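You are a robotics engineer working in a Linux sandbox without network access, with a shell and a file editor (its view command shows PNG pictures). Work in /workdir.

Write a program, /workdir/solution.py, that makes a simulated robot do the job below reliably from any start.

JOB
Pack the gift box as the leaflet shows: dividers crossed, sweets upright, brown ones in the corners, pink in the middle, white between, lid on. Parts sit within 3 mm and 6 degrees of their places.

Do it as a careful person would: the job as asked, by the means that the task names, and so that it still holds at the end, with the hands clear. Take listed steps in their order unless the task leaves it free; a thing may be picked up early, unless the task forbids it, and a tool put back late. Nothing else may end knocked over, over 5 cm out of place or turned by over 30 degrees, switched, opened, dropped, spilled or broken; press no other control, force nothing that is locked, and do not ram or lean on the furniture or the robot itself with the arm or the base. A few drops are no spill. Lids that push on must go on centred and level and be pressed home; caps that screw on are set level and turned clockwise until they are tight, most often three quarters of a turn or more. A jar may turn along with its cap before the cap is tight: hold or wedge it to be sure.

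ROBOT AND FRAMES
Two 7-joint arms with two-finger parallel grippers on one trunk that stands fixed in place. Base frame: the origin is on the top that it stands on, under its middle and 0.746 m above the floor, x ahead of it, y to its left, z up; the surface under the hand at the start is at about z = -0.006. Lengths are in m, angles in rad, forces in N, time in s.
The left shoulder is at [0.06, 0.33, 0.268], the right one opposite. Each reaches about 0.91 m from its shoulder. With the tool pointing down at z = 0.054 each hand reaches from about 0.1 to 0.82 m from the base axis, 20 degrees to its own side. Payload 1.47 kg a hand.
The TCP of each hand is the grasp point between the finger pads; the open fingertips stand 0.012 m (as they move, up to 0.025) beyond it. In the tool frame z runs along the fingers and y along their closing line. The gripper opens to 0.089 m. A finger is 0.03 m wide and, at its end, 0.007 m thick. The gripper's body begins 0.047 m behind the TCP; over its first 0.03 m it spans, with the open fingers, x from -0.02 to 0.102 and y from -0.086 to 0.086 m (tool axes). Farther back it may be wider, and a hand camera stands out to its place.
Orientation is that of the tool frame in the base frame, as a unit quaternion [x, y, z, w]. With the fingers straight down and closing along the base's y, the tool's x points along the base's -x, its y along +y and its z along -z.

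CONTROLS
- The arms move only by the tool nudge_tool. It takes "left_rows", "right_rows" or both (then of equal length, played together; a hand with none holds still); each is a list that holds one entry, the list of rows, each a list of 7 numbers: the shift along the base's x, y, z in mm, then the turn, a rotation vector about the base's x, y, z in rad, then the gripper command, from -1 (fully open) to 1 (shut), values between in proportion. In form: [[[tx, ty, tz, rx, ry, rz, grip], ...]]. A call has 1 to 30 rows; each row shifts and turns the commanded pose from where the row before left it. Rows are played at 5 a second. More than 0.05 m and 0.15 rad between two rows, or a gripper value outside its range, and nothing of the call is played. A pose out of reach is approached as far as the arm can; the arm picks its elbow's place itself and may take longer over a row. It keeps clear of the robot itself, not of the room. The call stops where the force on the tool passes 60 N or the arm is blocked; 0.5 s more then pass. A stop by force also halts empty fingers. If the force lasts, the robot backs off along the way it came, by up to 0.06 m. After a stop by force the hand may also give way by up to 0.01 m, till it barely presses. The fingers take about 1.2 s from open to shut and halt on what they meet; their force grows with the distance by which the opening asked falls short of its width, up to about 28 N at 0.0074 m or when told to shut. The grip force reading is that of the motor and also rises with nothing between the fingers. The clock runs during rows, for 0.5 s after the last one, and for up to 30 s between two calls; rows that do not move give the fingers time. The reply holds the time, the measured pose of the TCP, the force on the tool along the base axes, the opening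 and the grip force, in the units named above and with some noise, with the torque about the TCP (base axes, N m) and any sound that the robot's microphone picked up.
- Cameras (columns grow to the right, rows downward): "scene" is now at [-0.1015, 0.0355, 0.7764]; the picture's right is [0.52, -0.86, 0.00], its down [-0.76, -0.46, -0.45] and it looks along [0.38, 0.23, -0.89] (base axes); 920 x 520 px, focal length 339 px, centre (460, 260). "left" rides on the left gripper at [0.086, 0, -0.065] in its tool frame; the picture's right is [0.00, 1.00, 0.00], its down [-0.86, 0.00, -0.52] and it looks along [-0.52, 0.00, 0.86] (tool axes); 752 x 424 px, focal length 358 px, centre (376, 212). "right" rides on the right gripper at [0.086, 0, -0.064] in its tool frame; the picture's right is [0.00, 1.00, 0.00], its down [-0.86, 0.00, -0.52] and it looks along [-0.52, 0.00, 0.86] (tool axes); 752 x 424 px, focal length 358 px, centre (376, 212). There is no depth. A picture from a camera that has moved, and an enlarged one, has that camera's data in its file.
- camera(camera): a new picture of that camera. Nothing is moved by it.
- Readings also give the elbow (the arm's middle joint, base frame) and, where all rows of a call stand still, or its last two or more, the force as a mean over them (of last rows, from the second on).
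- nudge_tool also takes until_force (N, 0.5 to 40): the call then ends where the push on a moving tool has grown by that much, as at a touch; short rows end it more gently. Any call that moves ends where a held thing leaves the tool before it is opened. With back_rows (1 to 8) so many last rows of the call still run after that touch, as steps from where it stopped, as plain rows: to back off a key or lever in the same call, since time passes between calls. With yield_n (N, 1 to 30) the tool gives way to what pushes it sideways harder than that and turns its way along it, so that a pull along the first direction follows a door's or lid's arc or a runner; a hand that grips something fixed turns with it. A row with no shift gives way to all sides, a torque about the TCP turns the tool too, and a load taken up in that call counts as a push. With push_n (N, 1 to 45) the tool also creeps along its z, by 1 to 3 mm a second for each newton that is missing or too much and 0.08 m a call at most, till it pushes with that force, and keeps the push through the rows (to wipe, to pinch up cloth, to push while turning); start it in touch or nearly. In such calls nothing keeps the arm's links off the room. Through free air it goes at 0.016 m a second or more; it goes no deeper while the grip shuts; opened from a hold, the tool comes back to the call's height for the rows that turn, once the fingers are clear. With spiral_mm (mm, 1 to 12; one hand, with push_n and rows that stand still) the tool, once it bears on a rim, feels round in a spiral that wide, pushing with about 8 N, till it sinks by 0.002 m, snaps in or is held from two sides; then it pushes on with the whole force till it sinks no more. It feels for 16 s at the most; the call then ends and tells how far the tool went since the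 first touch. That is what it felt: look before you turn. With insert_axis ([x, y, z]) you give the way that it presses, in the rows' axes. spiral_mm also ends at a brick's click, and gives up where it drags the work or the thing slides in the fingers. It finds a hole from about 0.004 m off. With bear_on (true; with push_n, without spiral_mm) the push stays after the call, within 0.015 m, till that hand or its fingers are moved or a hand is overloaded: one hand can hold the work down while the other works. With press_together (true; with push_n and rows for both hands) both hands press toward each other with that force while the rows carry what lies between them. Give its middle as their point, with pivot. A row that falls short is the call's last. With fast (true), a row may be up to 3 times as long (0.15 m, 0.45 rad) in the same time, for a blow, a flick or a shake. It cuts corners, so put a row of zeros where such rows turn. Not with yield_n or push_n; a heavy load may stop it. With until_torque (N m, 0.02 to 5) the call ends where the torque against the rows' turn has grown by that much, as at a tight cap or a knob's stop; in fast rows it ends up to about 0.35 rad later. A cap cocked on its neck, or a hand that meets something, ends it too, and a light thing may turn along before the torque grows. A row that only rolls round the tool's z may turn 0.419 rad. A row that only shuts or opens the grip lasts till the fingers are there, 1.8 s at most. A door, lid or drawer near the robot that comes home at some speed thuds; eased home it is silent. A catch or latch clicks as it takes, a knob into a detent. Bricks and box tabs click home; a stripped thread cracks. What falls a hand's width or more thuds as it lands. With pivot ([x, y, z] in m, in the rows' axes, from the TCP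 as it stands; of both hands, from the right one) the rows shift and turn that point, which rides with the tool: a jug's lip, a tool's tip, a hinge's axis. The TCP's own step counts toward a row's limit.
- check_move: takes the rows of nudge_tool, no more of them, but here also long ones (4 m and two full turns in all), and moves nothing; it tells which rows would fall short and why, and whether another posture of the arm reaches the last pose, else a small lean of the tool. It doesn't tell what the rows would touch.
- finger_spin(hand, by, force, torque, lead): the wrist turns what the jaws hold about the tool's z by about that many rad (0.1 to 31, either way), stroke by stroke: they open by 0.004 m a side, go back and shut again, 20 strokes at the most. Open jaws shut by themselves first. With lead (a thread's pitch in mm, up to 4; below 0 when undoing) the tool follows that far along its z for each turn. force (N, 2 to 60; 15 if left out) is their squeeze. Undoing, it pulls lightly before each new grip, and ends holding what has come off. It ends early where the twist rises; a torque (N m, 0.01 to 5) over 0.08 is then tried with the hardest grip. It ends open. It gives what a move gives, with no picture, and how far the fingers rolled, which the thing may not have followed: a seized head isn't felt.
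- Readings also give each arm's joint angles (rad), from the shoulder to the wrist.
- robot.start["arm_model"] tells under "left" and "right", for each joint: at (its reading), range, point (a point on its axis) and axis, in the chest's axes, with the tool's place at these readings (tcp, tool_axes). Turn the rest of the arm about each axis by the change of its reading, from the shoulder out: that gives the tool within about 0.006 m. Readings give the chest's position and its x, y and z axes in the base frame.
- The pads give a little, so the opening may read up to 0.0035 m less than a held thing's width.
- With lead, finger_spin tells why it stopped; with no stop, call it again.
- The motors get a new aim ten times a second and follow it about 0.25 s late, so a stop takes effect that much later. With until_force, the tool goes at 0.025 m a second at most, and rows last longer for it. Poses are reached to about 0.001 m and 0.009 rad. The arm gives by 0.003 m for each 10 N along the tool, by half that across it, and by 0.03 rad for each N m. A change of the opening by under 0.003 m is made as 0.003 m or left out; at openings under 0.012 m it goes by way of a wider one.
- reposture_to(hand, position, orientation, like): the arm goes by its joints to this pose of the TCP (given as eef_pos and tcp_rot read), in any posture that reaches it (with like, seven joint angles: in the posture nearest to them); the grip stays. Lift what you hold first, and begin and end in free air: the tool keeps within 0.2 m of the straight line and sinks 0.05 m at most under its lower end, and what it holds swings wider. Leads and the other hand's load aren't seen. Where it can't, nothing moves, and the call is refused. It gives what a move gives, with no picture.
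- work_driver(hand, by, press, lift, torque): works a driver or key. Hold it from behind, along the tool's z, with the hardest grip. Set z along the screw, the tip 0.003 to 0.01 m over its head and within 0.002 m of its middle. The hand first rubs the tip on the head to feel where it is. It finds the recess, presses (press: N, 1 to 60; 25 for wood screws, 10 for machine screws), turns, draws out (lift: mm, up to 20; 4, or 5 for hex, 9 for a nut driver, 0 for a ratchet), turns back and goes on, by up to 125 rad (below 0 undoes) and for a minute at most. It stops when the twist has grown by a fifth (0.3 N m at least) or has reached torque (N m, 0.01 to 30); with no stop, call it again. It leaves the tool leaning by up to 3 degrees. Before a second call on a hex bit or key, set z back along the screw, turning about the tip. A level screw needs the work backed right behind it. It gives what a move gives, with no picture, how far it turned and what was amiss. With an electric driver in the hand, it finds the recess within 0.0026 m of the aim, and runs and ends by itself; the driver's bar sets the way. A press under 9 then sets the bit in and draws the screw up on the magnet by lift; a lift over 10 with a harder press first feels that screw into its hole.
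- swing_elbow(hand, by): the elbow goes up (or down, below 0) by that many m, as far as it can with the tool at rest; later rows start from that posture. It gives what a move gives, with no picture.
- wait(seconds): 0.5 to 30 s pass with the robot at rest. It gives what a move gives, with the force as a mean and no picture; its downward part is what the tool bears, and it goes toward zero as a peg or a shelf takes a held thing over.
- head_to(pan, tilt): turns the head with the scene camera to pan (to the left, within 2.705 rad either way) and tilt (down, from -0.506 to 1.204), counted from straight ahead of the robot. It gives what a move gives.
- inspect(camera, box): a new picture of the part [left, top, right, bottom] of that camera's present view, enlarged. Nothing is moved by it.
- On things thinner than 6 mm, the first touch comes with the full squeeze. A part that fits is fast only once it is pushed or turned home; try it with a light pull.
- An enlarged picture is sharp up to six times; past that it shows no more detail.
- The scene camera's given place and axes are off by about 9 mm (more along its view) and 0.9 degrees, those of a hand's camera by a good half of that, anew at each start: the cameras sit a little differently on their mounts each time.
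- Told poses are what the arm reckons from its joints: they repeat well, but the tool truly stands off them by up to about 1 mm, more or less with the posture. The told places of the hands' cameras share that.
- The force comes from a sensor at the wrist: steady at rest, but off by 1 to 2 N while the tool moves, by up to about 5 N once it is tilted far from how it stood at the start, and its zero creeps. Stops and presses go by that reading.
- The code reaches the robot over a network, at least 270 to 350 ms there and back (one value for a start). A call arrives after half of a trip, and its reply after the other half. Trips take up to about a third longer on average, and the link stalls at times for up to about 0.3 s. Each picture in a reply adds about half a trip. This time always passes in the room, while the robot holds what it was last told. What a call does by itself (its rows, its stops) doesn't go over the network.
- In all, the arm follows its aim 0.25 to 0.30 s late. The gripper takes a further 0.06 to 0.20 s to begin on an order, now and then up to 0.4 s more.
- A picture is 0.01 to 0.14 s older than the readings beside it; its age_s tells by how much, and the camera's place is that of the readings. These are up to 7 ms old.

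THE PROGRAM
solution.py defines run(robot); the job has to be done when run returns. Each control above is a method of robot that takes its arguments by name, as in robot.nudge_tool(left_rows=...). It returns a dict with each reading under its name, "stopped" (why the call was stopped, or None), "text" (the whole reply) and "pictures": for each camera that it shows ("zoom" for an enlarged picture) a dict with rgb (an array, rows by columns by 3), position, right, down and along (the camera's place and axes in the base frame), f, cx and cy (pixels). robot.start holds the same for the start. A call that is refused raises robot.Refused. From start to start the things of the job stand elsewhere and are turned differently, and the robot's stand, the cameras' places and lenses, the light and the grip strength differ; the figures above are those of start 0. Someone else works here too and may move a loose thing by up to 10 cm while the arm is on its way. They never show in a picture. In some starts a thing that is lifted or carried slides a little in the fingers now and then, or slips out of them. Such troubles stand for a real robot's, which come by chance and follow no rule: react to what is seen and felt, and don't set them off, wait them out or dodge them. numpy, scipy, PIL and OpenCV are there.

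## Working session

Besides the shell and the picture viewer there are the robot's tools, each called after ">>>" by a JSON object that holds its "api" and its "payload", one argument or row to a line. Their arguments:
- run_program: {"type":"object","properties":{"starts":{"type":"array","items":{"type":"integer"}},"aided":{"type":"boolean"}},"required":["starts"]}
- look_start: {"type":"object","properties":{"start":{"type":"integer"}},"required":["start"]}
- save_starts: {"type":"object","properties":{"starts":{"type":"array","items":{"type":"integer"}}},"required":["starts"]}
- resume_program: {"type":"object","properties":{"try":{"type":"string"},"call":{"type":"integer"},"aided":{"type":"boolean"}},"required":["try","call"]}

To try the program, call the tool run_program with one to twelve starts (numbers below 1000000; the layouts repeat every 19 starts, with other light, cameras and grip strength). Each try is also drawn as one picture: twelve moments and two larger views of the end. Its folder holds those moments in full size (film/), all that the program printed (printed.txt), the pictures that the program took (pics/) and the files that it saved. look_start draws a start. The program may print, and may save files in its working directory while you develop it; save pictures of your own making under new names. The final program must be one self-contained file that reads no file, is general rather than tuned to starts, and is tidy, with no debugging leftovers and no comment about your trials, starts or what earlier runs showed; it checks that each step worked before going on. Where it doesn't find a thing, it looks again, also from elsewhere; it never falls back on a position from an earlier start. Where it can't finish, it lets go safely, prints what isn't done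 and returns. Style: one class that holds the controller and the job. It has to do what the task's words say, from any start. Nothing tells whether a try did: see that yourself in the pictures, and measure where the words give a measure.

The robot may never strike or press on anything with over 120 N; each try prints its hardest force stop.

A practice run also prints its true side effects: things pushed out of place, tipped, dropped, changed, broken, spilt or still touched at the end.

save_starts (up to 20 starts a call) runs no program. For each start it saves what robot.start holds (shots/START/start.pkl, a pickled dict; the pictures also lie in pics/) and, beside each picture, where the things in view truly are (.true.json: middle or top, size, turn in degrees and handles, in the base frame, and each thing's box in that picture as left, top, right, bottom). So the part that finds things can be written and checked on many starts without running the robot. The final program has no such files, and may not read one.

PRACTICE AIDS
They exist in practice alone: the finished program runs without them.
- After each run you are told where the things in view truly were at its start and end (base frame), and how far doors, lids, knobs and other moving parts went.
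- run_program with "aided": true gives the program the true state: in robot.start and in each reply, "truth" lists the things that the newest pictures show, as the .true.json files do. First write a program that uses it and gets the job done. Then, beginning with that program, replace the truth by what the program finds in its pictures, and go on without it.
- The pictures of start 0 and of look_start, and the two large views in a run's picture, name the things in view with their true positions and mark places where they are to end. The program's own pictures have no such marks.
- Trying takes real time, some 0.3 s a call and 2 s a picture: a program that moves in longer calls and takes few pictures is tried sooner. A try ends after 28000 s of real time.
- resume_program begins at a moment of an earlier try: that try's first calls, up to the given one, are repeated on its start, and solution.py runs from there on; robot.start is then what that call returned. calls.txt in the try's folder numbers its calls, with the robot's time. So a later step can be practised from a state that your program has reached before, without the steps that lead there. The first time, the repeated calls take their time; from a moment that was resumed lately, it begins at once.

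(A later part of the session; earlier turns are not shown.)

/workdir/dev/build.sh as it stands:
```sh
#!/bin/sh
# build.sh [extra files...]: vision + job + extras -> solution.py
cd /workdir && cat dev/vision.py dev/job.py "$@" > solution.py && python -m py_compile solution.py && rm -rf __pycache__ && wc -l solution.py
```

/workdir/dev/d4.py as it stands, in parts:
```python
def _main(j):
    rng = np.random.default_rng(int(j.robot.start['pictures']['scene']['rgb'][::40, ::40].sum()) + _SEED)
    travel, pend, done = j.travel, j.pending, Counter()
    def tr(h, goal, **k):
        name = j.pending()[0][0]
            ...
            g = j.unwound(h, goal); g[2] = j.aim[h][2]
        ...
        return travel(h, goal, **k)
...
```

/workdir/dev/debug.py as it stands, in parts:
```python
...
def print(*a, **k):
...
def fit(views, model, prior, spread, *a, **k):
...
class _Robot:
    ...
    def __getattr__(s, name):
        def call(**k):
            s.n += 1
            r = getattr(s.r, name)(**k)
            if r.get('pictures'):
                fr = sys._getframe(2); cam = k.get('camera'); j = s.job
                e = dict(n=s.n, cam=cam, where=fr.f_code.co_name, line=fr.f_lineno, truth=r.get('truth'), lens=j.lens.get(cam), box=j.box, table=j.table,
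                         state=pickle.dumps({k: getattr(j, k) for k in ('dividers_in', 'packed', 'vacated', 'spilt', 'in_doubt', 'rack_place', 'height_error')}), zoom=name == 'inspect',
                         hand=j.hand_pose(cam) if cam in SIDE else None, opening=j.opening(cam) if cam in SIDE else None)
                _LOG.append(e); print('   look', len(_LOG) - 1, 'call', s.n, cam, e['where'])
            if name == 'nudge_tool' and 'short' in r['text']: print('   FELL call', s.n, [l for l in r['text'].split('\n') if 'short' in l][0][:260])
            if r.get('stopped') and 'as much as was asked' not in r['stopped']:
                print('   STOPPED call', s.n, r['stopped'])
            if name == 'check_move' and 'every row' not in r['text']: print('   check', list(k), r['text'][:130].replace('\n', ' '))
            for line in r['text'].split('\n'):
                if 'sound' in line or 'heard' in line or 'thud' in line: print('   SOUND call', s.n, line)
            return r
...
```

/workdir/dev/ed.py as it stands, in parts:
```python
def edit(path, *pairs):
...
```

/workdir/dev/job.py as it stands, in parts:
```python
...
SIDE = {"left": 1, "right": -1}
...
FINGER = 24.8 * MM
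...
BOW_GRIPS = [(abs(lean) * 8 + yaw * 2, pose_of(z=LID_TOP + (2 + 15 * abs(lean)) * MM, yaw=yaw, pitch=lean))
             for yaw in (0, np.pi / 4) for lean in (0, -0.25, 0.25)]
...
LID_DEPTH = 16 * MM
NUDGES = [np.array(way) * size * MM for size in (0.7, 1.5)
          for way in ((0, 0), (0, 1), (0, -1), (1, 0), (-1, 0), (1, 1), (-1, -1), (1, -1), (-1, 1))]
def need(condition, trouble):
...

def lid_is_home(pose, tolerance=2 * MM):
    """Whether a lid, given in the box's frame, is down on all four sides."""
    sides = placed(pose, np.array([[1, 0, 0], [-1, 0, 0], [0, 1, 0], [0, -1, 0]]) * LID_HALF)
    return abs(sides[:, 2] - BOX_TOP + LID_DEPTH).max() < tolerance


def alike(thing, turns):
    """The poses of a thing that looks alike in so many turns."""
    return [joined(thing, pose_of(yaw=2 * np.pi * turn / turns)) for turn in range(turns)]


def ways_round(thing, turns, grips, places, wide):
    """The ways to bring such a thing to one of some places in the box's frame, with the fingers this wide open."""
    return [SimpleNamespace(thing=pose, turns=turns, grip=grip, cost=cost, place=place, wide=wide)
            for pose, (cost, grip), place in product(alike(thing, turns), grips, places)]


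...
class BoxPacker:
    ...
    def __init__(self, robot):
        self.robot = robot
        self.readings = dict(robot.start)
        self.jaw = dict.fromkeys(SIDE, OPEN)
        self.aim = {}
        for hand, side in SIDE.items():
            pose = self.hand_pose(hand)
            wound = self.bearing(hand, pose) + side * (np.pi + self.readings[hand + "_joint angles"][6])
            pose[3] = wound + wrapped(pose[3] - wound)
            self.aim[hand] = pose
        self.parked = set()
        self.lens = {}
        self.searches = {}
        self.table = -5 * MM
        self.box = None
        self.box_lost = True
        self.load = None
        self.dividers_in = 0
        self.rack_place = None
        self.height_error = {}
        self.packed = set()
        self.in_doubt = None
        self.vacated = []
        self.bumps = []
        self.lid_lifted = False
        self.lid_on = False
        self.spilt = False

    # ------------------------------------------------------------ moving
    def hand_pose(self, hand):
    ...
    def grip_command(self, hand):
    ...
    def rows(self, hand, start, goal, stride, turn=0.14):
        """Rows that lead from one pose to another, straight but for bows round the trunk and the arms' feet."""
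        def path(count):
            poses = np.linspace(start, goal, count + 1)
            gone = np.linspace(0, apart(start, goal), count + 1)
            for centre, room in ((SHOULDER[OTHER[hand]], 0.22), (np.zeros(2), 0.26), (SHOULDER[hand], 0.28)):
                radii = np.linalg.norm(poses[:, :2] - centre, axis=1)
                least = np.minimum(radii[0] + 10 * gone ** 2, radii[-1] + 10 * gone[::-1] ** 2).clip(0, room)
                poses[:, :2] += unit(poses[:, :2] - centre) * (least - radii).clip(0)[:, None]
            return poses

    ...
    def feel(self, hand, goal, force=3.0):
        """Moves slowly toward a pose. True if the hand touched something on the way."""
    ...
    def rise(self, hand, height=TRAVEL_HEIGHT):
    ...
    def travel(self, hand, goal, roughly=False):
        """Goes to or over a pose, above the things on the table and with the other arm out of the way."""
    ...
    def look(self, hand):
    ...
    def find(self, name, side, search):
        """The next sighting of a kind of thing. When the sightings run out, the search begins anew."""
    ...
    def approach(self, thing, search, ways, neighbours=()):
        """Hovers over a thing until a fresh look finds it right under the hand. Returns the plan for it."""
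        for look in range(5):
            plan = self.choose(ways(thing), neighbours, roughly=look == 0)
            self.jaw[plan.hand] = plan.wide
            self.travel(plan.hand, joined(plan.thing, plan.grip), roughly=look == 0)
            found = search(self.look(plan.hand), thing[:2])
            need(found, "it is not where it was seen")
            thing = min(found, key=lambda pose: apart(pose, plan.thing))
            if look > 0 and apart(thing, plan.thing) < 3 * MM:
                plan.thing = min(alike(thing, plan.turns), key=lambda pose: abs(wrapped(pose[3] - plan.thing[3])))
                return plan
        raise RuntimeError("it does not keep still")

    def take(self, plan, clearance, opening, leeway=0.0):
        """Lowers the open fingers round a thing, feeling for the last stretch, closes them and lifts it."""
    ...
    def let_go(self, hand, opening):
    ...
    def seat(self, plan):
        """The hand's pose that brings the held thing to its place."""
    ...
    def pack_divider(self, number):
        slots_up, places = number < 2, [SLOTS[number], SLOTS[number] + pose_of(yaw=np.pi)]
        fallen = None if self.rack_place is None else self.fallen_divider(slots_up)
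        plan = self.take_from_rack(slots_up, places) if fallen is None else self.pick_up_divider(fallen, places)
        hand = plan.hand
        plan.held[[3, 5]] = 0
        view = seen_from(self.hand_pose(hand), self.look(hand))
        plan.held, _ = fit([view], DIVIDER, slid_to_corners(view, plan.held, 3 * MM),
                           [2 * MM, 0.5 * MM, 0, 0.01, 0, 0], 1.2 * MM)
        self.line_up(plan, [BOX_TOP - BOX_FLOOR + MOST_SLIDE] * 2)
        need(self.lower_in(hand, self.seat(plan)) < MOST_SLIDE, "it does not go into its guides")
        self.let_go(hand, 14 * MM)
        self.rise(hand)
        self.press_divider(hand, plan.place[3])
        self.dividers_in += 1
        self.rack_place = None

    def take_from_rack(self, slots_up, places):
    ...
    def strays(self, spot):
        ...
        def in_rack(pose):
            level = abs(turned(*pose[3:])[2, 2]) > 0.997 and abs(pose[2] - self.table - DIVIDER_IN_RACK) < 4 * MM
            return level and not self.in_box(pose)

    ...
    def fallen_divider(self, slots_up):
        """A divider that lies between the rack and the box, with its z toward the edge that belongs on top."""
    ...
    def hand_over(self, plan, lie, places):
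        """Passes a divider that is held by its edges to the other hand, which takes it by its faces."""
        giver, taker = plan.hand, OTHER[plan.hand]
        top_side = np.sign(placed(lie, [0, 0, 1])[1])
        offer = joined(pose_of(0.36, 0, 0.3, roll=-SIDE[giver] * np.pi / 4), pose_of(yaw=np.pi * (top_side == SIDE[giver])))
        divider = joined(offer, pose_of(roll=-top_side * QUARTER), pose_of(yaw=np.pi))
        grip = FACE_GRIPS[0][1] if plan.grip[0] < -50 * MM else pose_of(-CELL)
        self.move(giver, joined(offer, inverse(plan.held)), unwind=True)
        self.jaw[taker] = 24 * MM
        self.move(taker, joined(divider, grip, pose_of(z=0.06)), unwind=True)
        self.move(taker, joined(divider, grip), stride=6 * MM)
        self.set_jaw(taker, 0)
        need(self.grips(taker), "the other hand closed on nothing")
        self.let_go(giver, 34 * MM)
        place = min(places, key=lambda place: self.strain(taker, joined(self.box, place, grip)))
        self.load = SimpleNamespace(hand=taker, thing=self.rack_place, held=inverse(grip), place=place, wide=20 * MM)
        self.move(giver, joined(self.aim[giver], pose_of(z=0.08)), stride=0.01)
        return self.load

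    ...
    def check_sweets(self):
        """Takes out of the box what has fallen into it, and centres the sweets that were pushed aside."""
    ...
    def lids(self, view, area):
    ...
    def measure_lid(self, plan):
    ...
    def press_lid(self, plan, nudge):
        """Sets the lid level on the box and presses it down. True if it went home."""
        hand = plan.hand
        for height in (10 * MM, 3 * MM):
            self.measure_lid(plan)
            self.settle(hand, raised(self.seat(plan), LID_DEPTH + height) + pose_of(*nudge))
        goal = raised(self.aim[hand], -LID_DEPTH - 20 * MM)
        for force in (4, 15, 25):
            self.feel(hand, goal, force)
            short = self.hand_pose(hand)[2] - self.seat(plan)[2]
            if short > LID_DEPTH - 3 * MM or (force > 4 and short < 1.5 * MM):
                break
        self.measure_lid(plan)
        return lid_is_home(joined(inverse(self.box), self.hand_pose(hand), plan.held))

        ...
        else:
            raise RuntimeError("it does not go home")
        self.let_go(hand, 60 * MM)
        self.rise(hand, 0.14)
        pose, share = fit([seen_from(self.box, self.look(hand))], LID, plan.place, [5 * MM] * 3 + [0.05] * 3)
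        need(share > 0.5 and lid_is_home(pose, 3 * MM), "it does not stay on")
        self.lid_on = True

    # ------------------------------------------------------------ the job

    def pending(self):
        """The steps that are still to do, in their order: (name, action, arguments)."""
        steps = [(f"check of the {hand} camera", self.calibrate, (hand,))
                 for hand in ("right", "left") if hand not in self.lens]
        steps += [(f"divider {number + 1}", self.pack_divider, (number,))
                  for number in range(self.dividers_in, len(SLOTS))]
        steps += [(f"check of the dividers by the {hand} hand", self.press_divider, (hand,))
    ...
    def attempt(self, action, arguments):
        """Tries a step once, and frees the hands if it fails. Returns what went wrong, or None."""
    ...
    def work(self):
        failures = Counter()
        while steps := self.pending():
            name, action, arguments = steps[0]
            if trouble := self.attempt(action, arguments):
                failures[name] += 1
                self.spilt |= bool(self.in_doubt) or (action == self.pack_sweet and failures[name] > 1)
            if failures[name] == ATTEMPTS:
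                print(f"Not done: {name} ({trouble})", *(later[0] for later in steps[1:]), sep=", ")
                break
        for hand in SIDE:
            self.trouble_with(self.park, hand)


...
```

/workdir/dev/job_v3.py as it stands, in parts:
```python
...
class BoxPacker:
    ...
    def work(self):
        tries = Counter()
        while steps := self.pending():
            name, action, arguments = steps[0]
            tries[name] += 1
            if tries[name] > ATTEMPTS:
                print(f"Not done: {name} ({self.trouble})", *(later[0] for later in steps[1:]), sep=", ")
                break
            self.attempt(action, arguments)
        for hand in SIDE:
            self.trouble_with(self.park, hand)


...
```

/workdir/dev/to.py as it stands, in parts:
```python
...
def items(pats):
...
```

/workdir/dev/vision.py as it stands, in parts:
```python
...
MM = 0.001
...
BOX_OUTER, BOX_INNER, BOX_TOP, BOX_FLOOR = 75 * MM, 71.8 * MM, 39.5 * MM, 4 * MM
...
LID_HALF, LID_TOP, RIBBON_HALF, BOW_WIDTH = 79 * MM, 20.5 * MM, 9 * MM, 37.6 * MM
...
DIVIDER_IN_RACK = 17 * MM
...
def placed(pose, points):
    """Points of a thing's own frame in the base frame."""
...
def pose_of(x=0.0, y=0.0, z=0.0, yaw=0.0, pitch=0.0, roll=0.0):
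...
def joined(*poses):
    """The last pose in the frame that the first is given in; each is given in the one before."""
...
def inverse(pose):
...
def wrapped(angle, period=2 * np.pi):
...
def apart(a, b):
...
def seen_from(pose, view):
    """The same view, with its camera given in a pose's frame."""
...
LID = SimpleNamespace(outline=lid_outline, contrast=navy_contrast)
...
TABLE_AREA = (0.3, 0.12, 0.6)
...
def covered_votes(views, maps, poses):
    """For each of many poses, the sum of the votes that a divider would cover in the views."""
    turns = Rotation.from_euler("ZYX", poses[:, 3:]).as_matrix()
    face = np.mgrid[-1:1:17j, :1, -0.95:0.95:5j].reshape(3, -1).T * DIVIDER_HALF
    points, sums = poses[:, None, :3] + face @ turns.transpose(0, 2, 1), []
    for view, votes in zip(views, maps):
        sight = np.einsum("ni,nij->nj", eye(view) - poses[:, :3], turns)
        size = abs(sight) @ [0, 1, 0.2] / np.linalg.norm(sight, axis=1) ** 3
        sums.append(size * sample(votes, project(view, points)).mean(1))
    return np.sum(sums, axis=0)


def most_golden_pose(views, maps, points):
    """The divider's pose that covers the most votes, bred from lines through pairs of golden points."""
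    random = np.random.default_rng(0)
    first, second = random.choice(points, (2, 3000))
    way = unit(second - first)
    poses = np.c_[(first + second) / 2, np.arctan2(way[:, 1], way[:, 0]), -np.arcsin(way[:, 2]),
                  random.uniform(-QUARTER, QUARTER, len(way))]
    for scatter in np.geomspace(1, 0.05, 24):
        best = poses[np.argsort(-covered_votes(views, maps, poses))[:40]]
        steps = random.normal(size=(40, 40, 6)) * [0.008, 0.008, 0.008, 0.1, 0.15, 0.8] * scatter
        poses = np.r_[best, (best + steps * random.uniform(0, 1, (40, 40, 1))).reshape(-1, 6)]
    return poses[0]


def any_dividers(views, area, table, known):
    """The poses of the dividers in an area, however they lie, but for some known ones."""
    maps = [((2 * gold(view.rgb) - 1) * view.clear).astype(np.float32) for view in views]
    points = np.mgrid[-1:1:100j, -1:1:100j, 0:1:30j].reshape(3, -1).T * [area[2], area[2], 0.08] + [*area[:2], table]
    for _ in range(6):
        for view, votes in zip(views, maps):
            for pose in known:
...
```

```bash
cd /workdir && cat dev/ed.py && cp dev/job.py dev/job_v5.py && cat > /tmp/e1.py <<'E'
import sys; sys.path.insert(0,'dev')
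from ed import edit
P='dev/job.py'
edit(P, '''        def path(count):
''', '''        def steps(count):
''')
edit(P, '''            return poses

        length = 40 * np.linalg.norm(np.diff(path(40)[:, :3], axis=0), axis=1).max()
        poses = path(int(max(length / stride, np.linalg.norm(goal[3:] - start[3:]) / turn)) + 1)
        turns = Rotation.from_euler("ZYX", poses[:, 3:])
        shifts = np.diff(poses[:, :3] + turns.apply([0, 0, FINGER]), axis=0) / MM
        steps = np.c_[shifts, (turns[1:] * turns[:-1].inv()).as_rotvec()]
        return [step + [self.grip_command(hand)] for step in steps.tolist()]
''', '''            turns = Rotation.from_euler("ZYX", poses[:, 3:])
            points = poses[:, :3] + turns.apply([0, 0, FINGER])
            return np.diff(points, axis=0), (turns[1:] * turns[:-1].inv()).as_rotvec()

        length, angle = (40 * np.linalg.norm(part, axis=1).max() for part in steps(40))
        shifts, turns = steps(int(max(length / stride, angle / turn)) + 1)
        return [step + [self.grip_command(hand)] for step in np.c_[shifts / MM, turns].tolist()]
''')
edit(P, '''        fallen = None if self.rack_place is None else self.fallen_divider(slots_up)
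''', '''        fallen = self.fallen_divider(slots_up) if self.trouble and self.rack_place is not None else None
''')
edit(P, '''        self.dividers_in += 1
        self.rack_place = None
''', '''        self.dividers_in += 1
''')
edit(P, "abs(pose[2] - self.table - DIVIDER_IN_RACK) < 4 * MM", "abs(pose[2] - self.table - DIVIDER_IN_RACK) < 7 * MM")
edit(P, '''        offer = joined(pose_of(0.36, 0, 0.3, roll=-SIDE[giver] * np.pi / 4), pose_of(yaw=np.pi * (top_side == SIDE[giver])))
''', '''        offer = joined(pose_of(0.36, 0, 0.3, roll=-SIDE[giver] * np.pi / 4),
                       pose_of(yaw=np.pi * (top_side == SIDE[giver])))
''')
edit(P, '''        self.lid_lifted = False
        self.lid_on = False
        self.spilt = False
''', '''        self.lid_place = None
        self.lid_on = False
        self.spilt = False
        self.trouble = None
''')
edit(P, '''            if trouble := self.attempt(action, arguments):
                failures[name] += 1
''', '''            self.trouble = self.attempt(action, arguments)
            if self.trouble:
                failures[name] += 1
''')
edit(P, '''{name} ({trouble})"''', '''{name} ({self.trouble})"''')
E
python /tmp/e1.py; grep -n "lid_lifted" dev/*.py | grep -v "job_v"; sed -n 1,140p dev/vision.py
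```

```text
def edit(path, *pairs):
    s = open(path).read()
    for a, b in zip(pairs[::2], pairs[1::2]):
        if isinstance(a, tuple):
            i = s.index(a[0]); j = s.index(a[1], i + 1); s = s[:i] + b + s[j:]
        else:
            assert s.count(a) == 1, (s.count(a), a); s = s.replace(a, b)
    open(path, 'w').write(s)
dev/d4.py:7:            done[name] += 1; f = rng.uniform(.03, .97); j.rise(h, TRAVEL_HEIGHT + BOX_TOP * j.lid_lifted)
dev/job.py:216:        height = TRAVEL_HEIGHT + BOX_TOP * self.lid_lifted
dev/job.py:771:        if not self.lid_lifted:
dev/job.py:800:        if not self.lid_lifted or apart(lid, self.box) > 0.19:
dev/job.py:805:        hand, self.lid_lifted = plan.hand, True
"""Packs the gift box: crossed dividers, nine sweets by colour, then the lid.

A thing's pose is [x, y, z, yaw, pitch, roll] in the base frame. Things are found by
matching templates in top views and measured by fitting their outlines to edges.
"""
from collections import Counter
from functools import cache
from itertools import product
from types import SimpleNamespace

import cv2
import numpy as np
from numpy.lib.stride_tricks import sliding_window_view
from scipy.ndimage import gaussian_filter1d
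from scipy.optimize import least_squares
from scipy.spatial.transform import Rotation

MM = 0.001
QUARTER = np.pi / 2

# The box and the lid are measured from the middle of their foot.
BOX_OUTER, BOX_INNER, BOX_TOP, BOX_FLOOR = 75 * MM, 71.8 * MM, 39.5 * MM, 4 * MM
CELL = 48 * MM
LID_HALF, LID_TOP, RIBBON_HALF, BOW_WIDTH = 79 * MM, 20.5 * MM, 9 * MM, 37.6 * MM
# A divider is measured from its middle, a sweet from the middle of its ball.
DIVIDER_HALF = np.array([71, 1, 11]) * MM
DIVIDER_IN_RACK = 17 * MM
BALL, CUP_RIM, CUP_FOOT = 14.6 * MM, 16 * MM, 11.3 * MM
RIM_BELOW, FOOT_BELOW = 1.8 * MM, 16.6 * MM
TRAY_FLOOR = 4.3 * MM


# ---------------------------------------------------------------- geometry

def turned(yaw, pitch=0.0, roll=0.0):
    return Rotation.from_euler("ZYX", [yaw, pitch, roll]).as_matrix()


def placed(pose, points):
    """Points of a thing's own frame in the base frame."""
    return pose[:3] + np.asarray(points) @ turned(*pose[3:]).T


def within(pose, points):
    """Points of the base frame in a thing's own frame."""
    return (np.asarray(points) - pose[:3]) @ turned(*pose[3:])


def pose_of(x=0.0, y=0.0, z=0.0, yaw=0.0, pitch=0.0, roll=0.0):
    return np.array([x, y, z, yaw, pitch, roll], float)


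def joined(*poses):
    """The last pose in the frame that the first is given in; each is given in the one before."""
    place, turn = np.zeros(3), np.eye(3)
    for pose in poses:
        place, turn = place + turn @ pose[:3], turn @ turned(*pose[3:])
    return np.r_[place, Rotation.from_matrix(turn).as_euler("ZYX")]


def inverse(pose):
    return np.r_[within(pose, np.zeros(3)), Rotation.from_matrix(turned(*pose[3:]).T).as_euler("ZYX")]


def raised(pose, by):
    return pose + pose_of(z=by)


def wrapped(angle, period=2 * np.pi):
    return (angle + period / 2) % period - period / 2


def unit(vectors):
    return vectors / (np.linalg.norm(vectors, axis=-1, keepdims=True) + 1e-12)


def apart(a, b):
    return float(np.hypot(a[0] - b[0], a[1] - b[1]))


def project(view, points, lens=None):
    """Pixels of points. A lens holds the camera's shift, turn and focal length error."""
    lens = view.lens if lens is None else lens
    local = ((points - view.origin) @ view.axes - lens[:3]) @ cv2.Rodrigues(lens[3:6])[0]
    depth = np.maximum(local[..., 2:], 1e-3)
    return local[..., :2] / depth * view.focal * (1 + lens[6]) + view.centre


def eye(view):
    return view.origin + view.axes @ view.lens[:3]


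def seen_from(pose, view):
    """The same view, with its camera given in a pose's frame."""
    moved = {"origin": within(pose, view.origin), "axes": turned(*pose[3:]).T @ view.axes}
    return SimpleNamespace(**{**vars(view), **moved})


def in_sight(view, pixels):
    """Which pixels lie within the picture and are not hidden by the fingers."""
    column, row = np.moveaxis(pixels.round().clip(0, np.array(view.clear.shape[::-1]) - 1).astype(int), -1, 0)
    return view.clear[row, column] > 0


def hide_fingers(view, hand, opening):
    """Marks what the fingers of the hand that carries the camera hide."""
    shortfall = np.interp(opening / MM, [30, 45, 60, 89], [0, 1.5, 4, 13])
    for way, (half, thickness, start) in product((-1, 1), ((16.5, 8, 1), (11, 16, 8), (12, 22, 32))):
        corners = product((-half, half), way * (opening / MM / 2 + np.array([-0.5, thickness])),
                          shortfall + np.array([start, 65]))
        pixels = project(view, placed(hand, np.array(list(corners)) * MM))
        cv2.fillConvexPoly(view.clear, cv2.convexHull(pixels.round().astype(np.int32)), 0)


# ---------------------------------------------------------------- colours

def make_view(picture, lens):
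    """A picture with its camera, balanced so that the bright greys come out as 1."""
    rgb = np.asarray(picture["rgb"], np.float32)
    some = rgb[::4, ::4].reshape(-1, 3) + 1
    some = some[some.sum(1) >= np.percentile(some.sum(1), 40)]
    some = some[some.min(1) >= np.median(some.min(1))]
    axes = np.array([picture["right"], picture["down"], picture["along"]], float).T
    return SimpleNamespace(
        rgb=rgb / np.median(some, axis=0), lens=lens, focal=picture["f"],
        clear=np.pad(np.ones(np.array(rgb.shape[:2]) - 4, np.uint8), 2),
        origin=np.array(picture["position"], float),
        axes=Rotation.from_matrix(axes).as_matrix(),
        centre=np.array([picture["cx"], picture["cy"]]) - 0.5)


def balanced_like(wide, close):
    """An enlarged view, in the colours that the same things have in the whole view."""
    corner = (wide.centre - close.centre * wide.focal / close.focal).round().clip(0).astype(int)
    height, width = (np.array(close.clear.shape) * wide.focal / close.focal).astype(int)
    close.rgb *= wide.rgb[corner[1]:, corner[0]:][:height, :width].mean((0, 1)) / close.rgb.mean((0, 1))
    return close


def sample(image, pixels):
```

```bash
cd /workdir && cat > /tmp/e2.py <<'E'
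import sys; sys.path.insert(0,'dev')
from ed import edit
P='dev/job.py'
edit(P, ('def lid_is_home(', 'def alike('), '''def lid_gap(pose):
    """How far the worst side of a lid, given in the box's frame, is from being home."""
    sides = placed(pose, np.array([[1, 0, 0], [-1, 0, 0], [0, 1, 0], [0, -1, 0]]) * LID_HALF)
    return abs(sides[:, 2] - BOX_TOP + LID_DEPTH).max()


''')
edit(P, "BOX_TOP * self.lid_lifted", "BOX_TOP * (self.lid_place is not None)")
edit(P, '''        if not self.lid_lifted:
            return [pose_of''', '''        if self.lid_place is None:
            return [pose_of''')
edit(P, ('        for force in (4, 15, 25):', '    # ------------------------------------------------------------ the job'), '''        for force in (4, 15, 30):
            self.feel(hand, goal, force)
            self.measure_lid(plan)
            gap = lid_gap(joined(inverse(self.box), self.hand_pose(hand), plan.held))
            if gap > LID_DEPTH - 4 * MM or (force > 4 and gap < 2 * MM):
                break
        return gap < 2 * MM

    def put_lid(self):
        lid = self.find("lid", "left", lambda view: self.lids(view, TABLE_AREA))
        clear_of_box = self.lid_place is None or apart(lid, self.box) > 0.19
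        if clear_of_box:
            self.check_sweets()
        places = alike(pose_of(z=BOX_TOP - LID_DEPTH), 4)
        plan = self.approach(lid, lambda view, near: self.lids(view, (*near, 0.22)),
                             lambda pose: ways_round(pose, 4, BOW_GRIPS, places, 60 * MM))
        hand = plan.hand
        self.lid_place = plan.thing if self.lid_place is None else self.lid_place
        self.take(plan, 22 * MM, 30 * MM)
        plan.thing = nearest_turn(self.lid_place, 4, plan.thing)
        need(clear_of_box, "it lay against the box")
        for nudge in NUDGES[:5]:
            self.travel(hand, self.seat(plan))
            if self.press_lid(plan, 1.7 * nudge):
                break
        else:
            raise RuntimeError("it does not go home")
        self.let_go(hand, 60 * MM)
        self.rise(hand, 0.14)
        pose, share = fit([seen_from(self.box, self.look(hand))], LID, plan.place, [5 * MM] * 3 + [0.05] * 3)
        need(share > 0.5 and lid_gap(pose) < 3 * MM, "it does not stay on")
        self.lid_on = True

''')
edit(P, '''def ways_round(''', '''def nearest_turn(thing, turns, other):
    """Of those poses, the one that is turned most like another."""
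    return min(alike(thing, turns), key=lambda pose: abs(wrapped(pose[3] - other[3])))


def ways_round(''')
edit(P, "plan.thing = min(alike(thing, plan.turns), key=lambda pose: abs(wrapped(pose[3] - plan.thing[3])))", "plan.thing = nearest_turn(thing, plan.turns, plan.thing)")
edit('dev/d4.py', "j.lid_lifted", "(j.lid_place is not None)")
edit('dev/debug.py', "'rack_place', 'height_error')", "'rack_place', 'height_error', 'lid_place', 'trouble')")
E
python /tmp/e2.py; python - <<'E'
import json,glob,numpy as np
ds=[]
for s in range(19):
    T={}
    for f in glob.glob(f'/workdir/shots/{s}/**/*.true.json', recursive=True):
        d=json.load(open(f))
        for t in (d if isinstance(d,list) else d.get('things',[])): T[t['name']]=t
    if 'gift box' in T:
        l=[t for n,t in T.items() if 'lid' in n]
        if l: ds.append((s,round(float(np.hypot(*(np.array(l[0]['centre'][:2])-T['gift box']['centre'][:2]))),3)))
print(ds)
E
```

```text
[(0, 0.424), (2, 0.394), (4, 0.412), (5, 0.462), (6, 0.451), (7, 0.401), (8, 0.48), (10, 0.415), (11, 0.37), (12, 0.388), (15, 0.392), (16, 0.418), (17, 0.487)]
```

```bash
cd /workdir && dev/build.sh dev/debug.py
```

```text
1721 solution.py
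```

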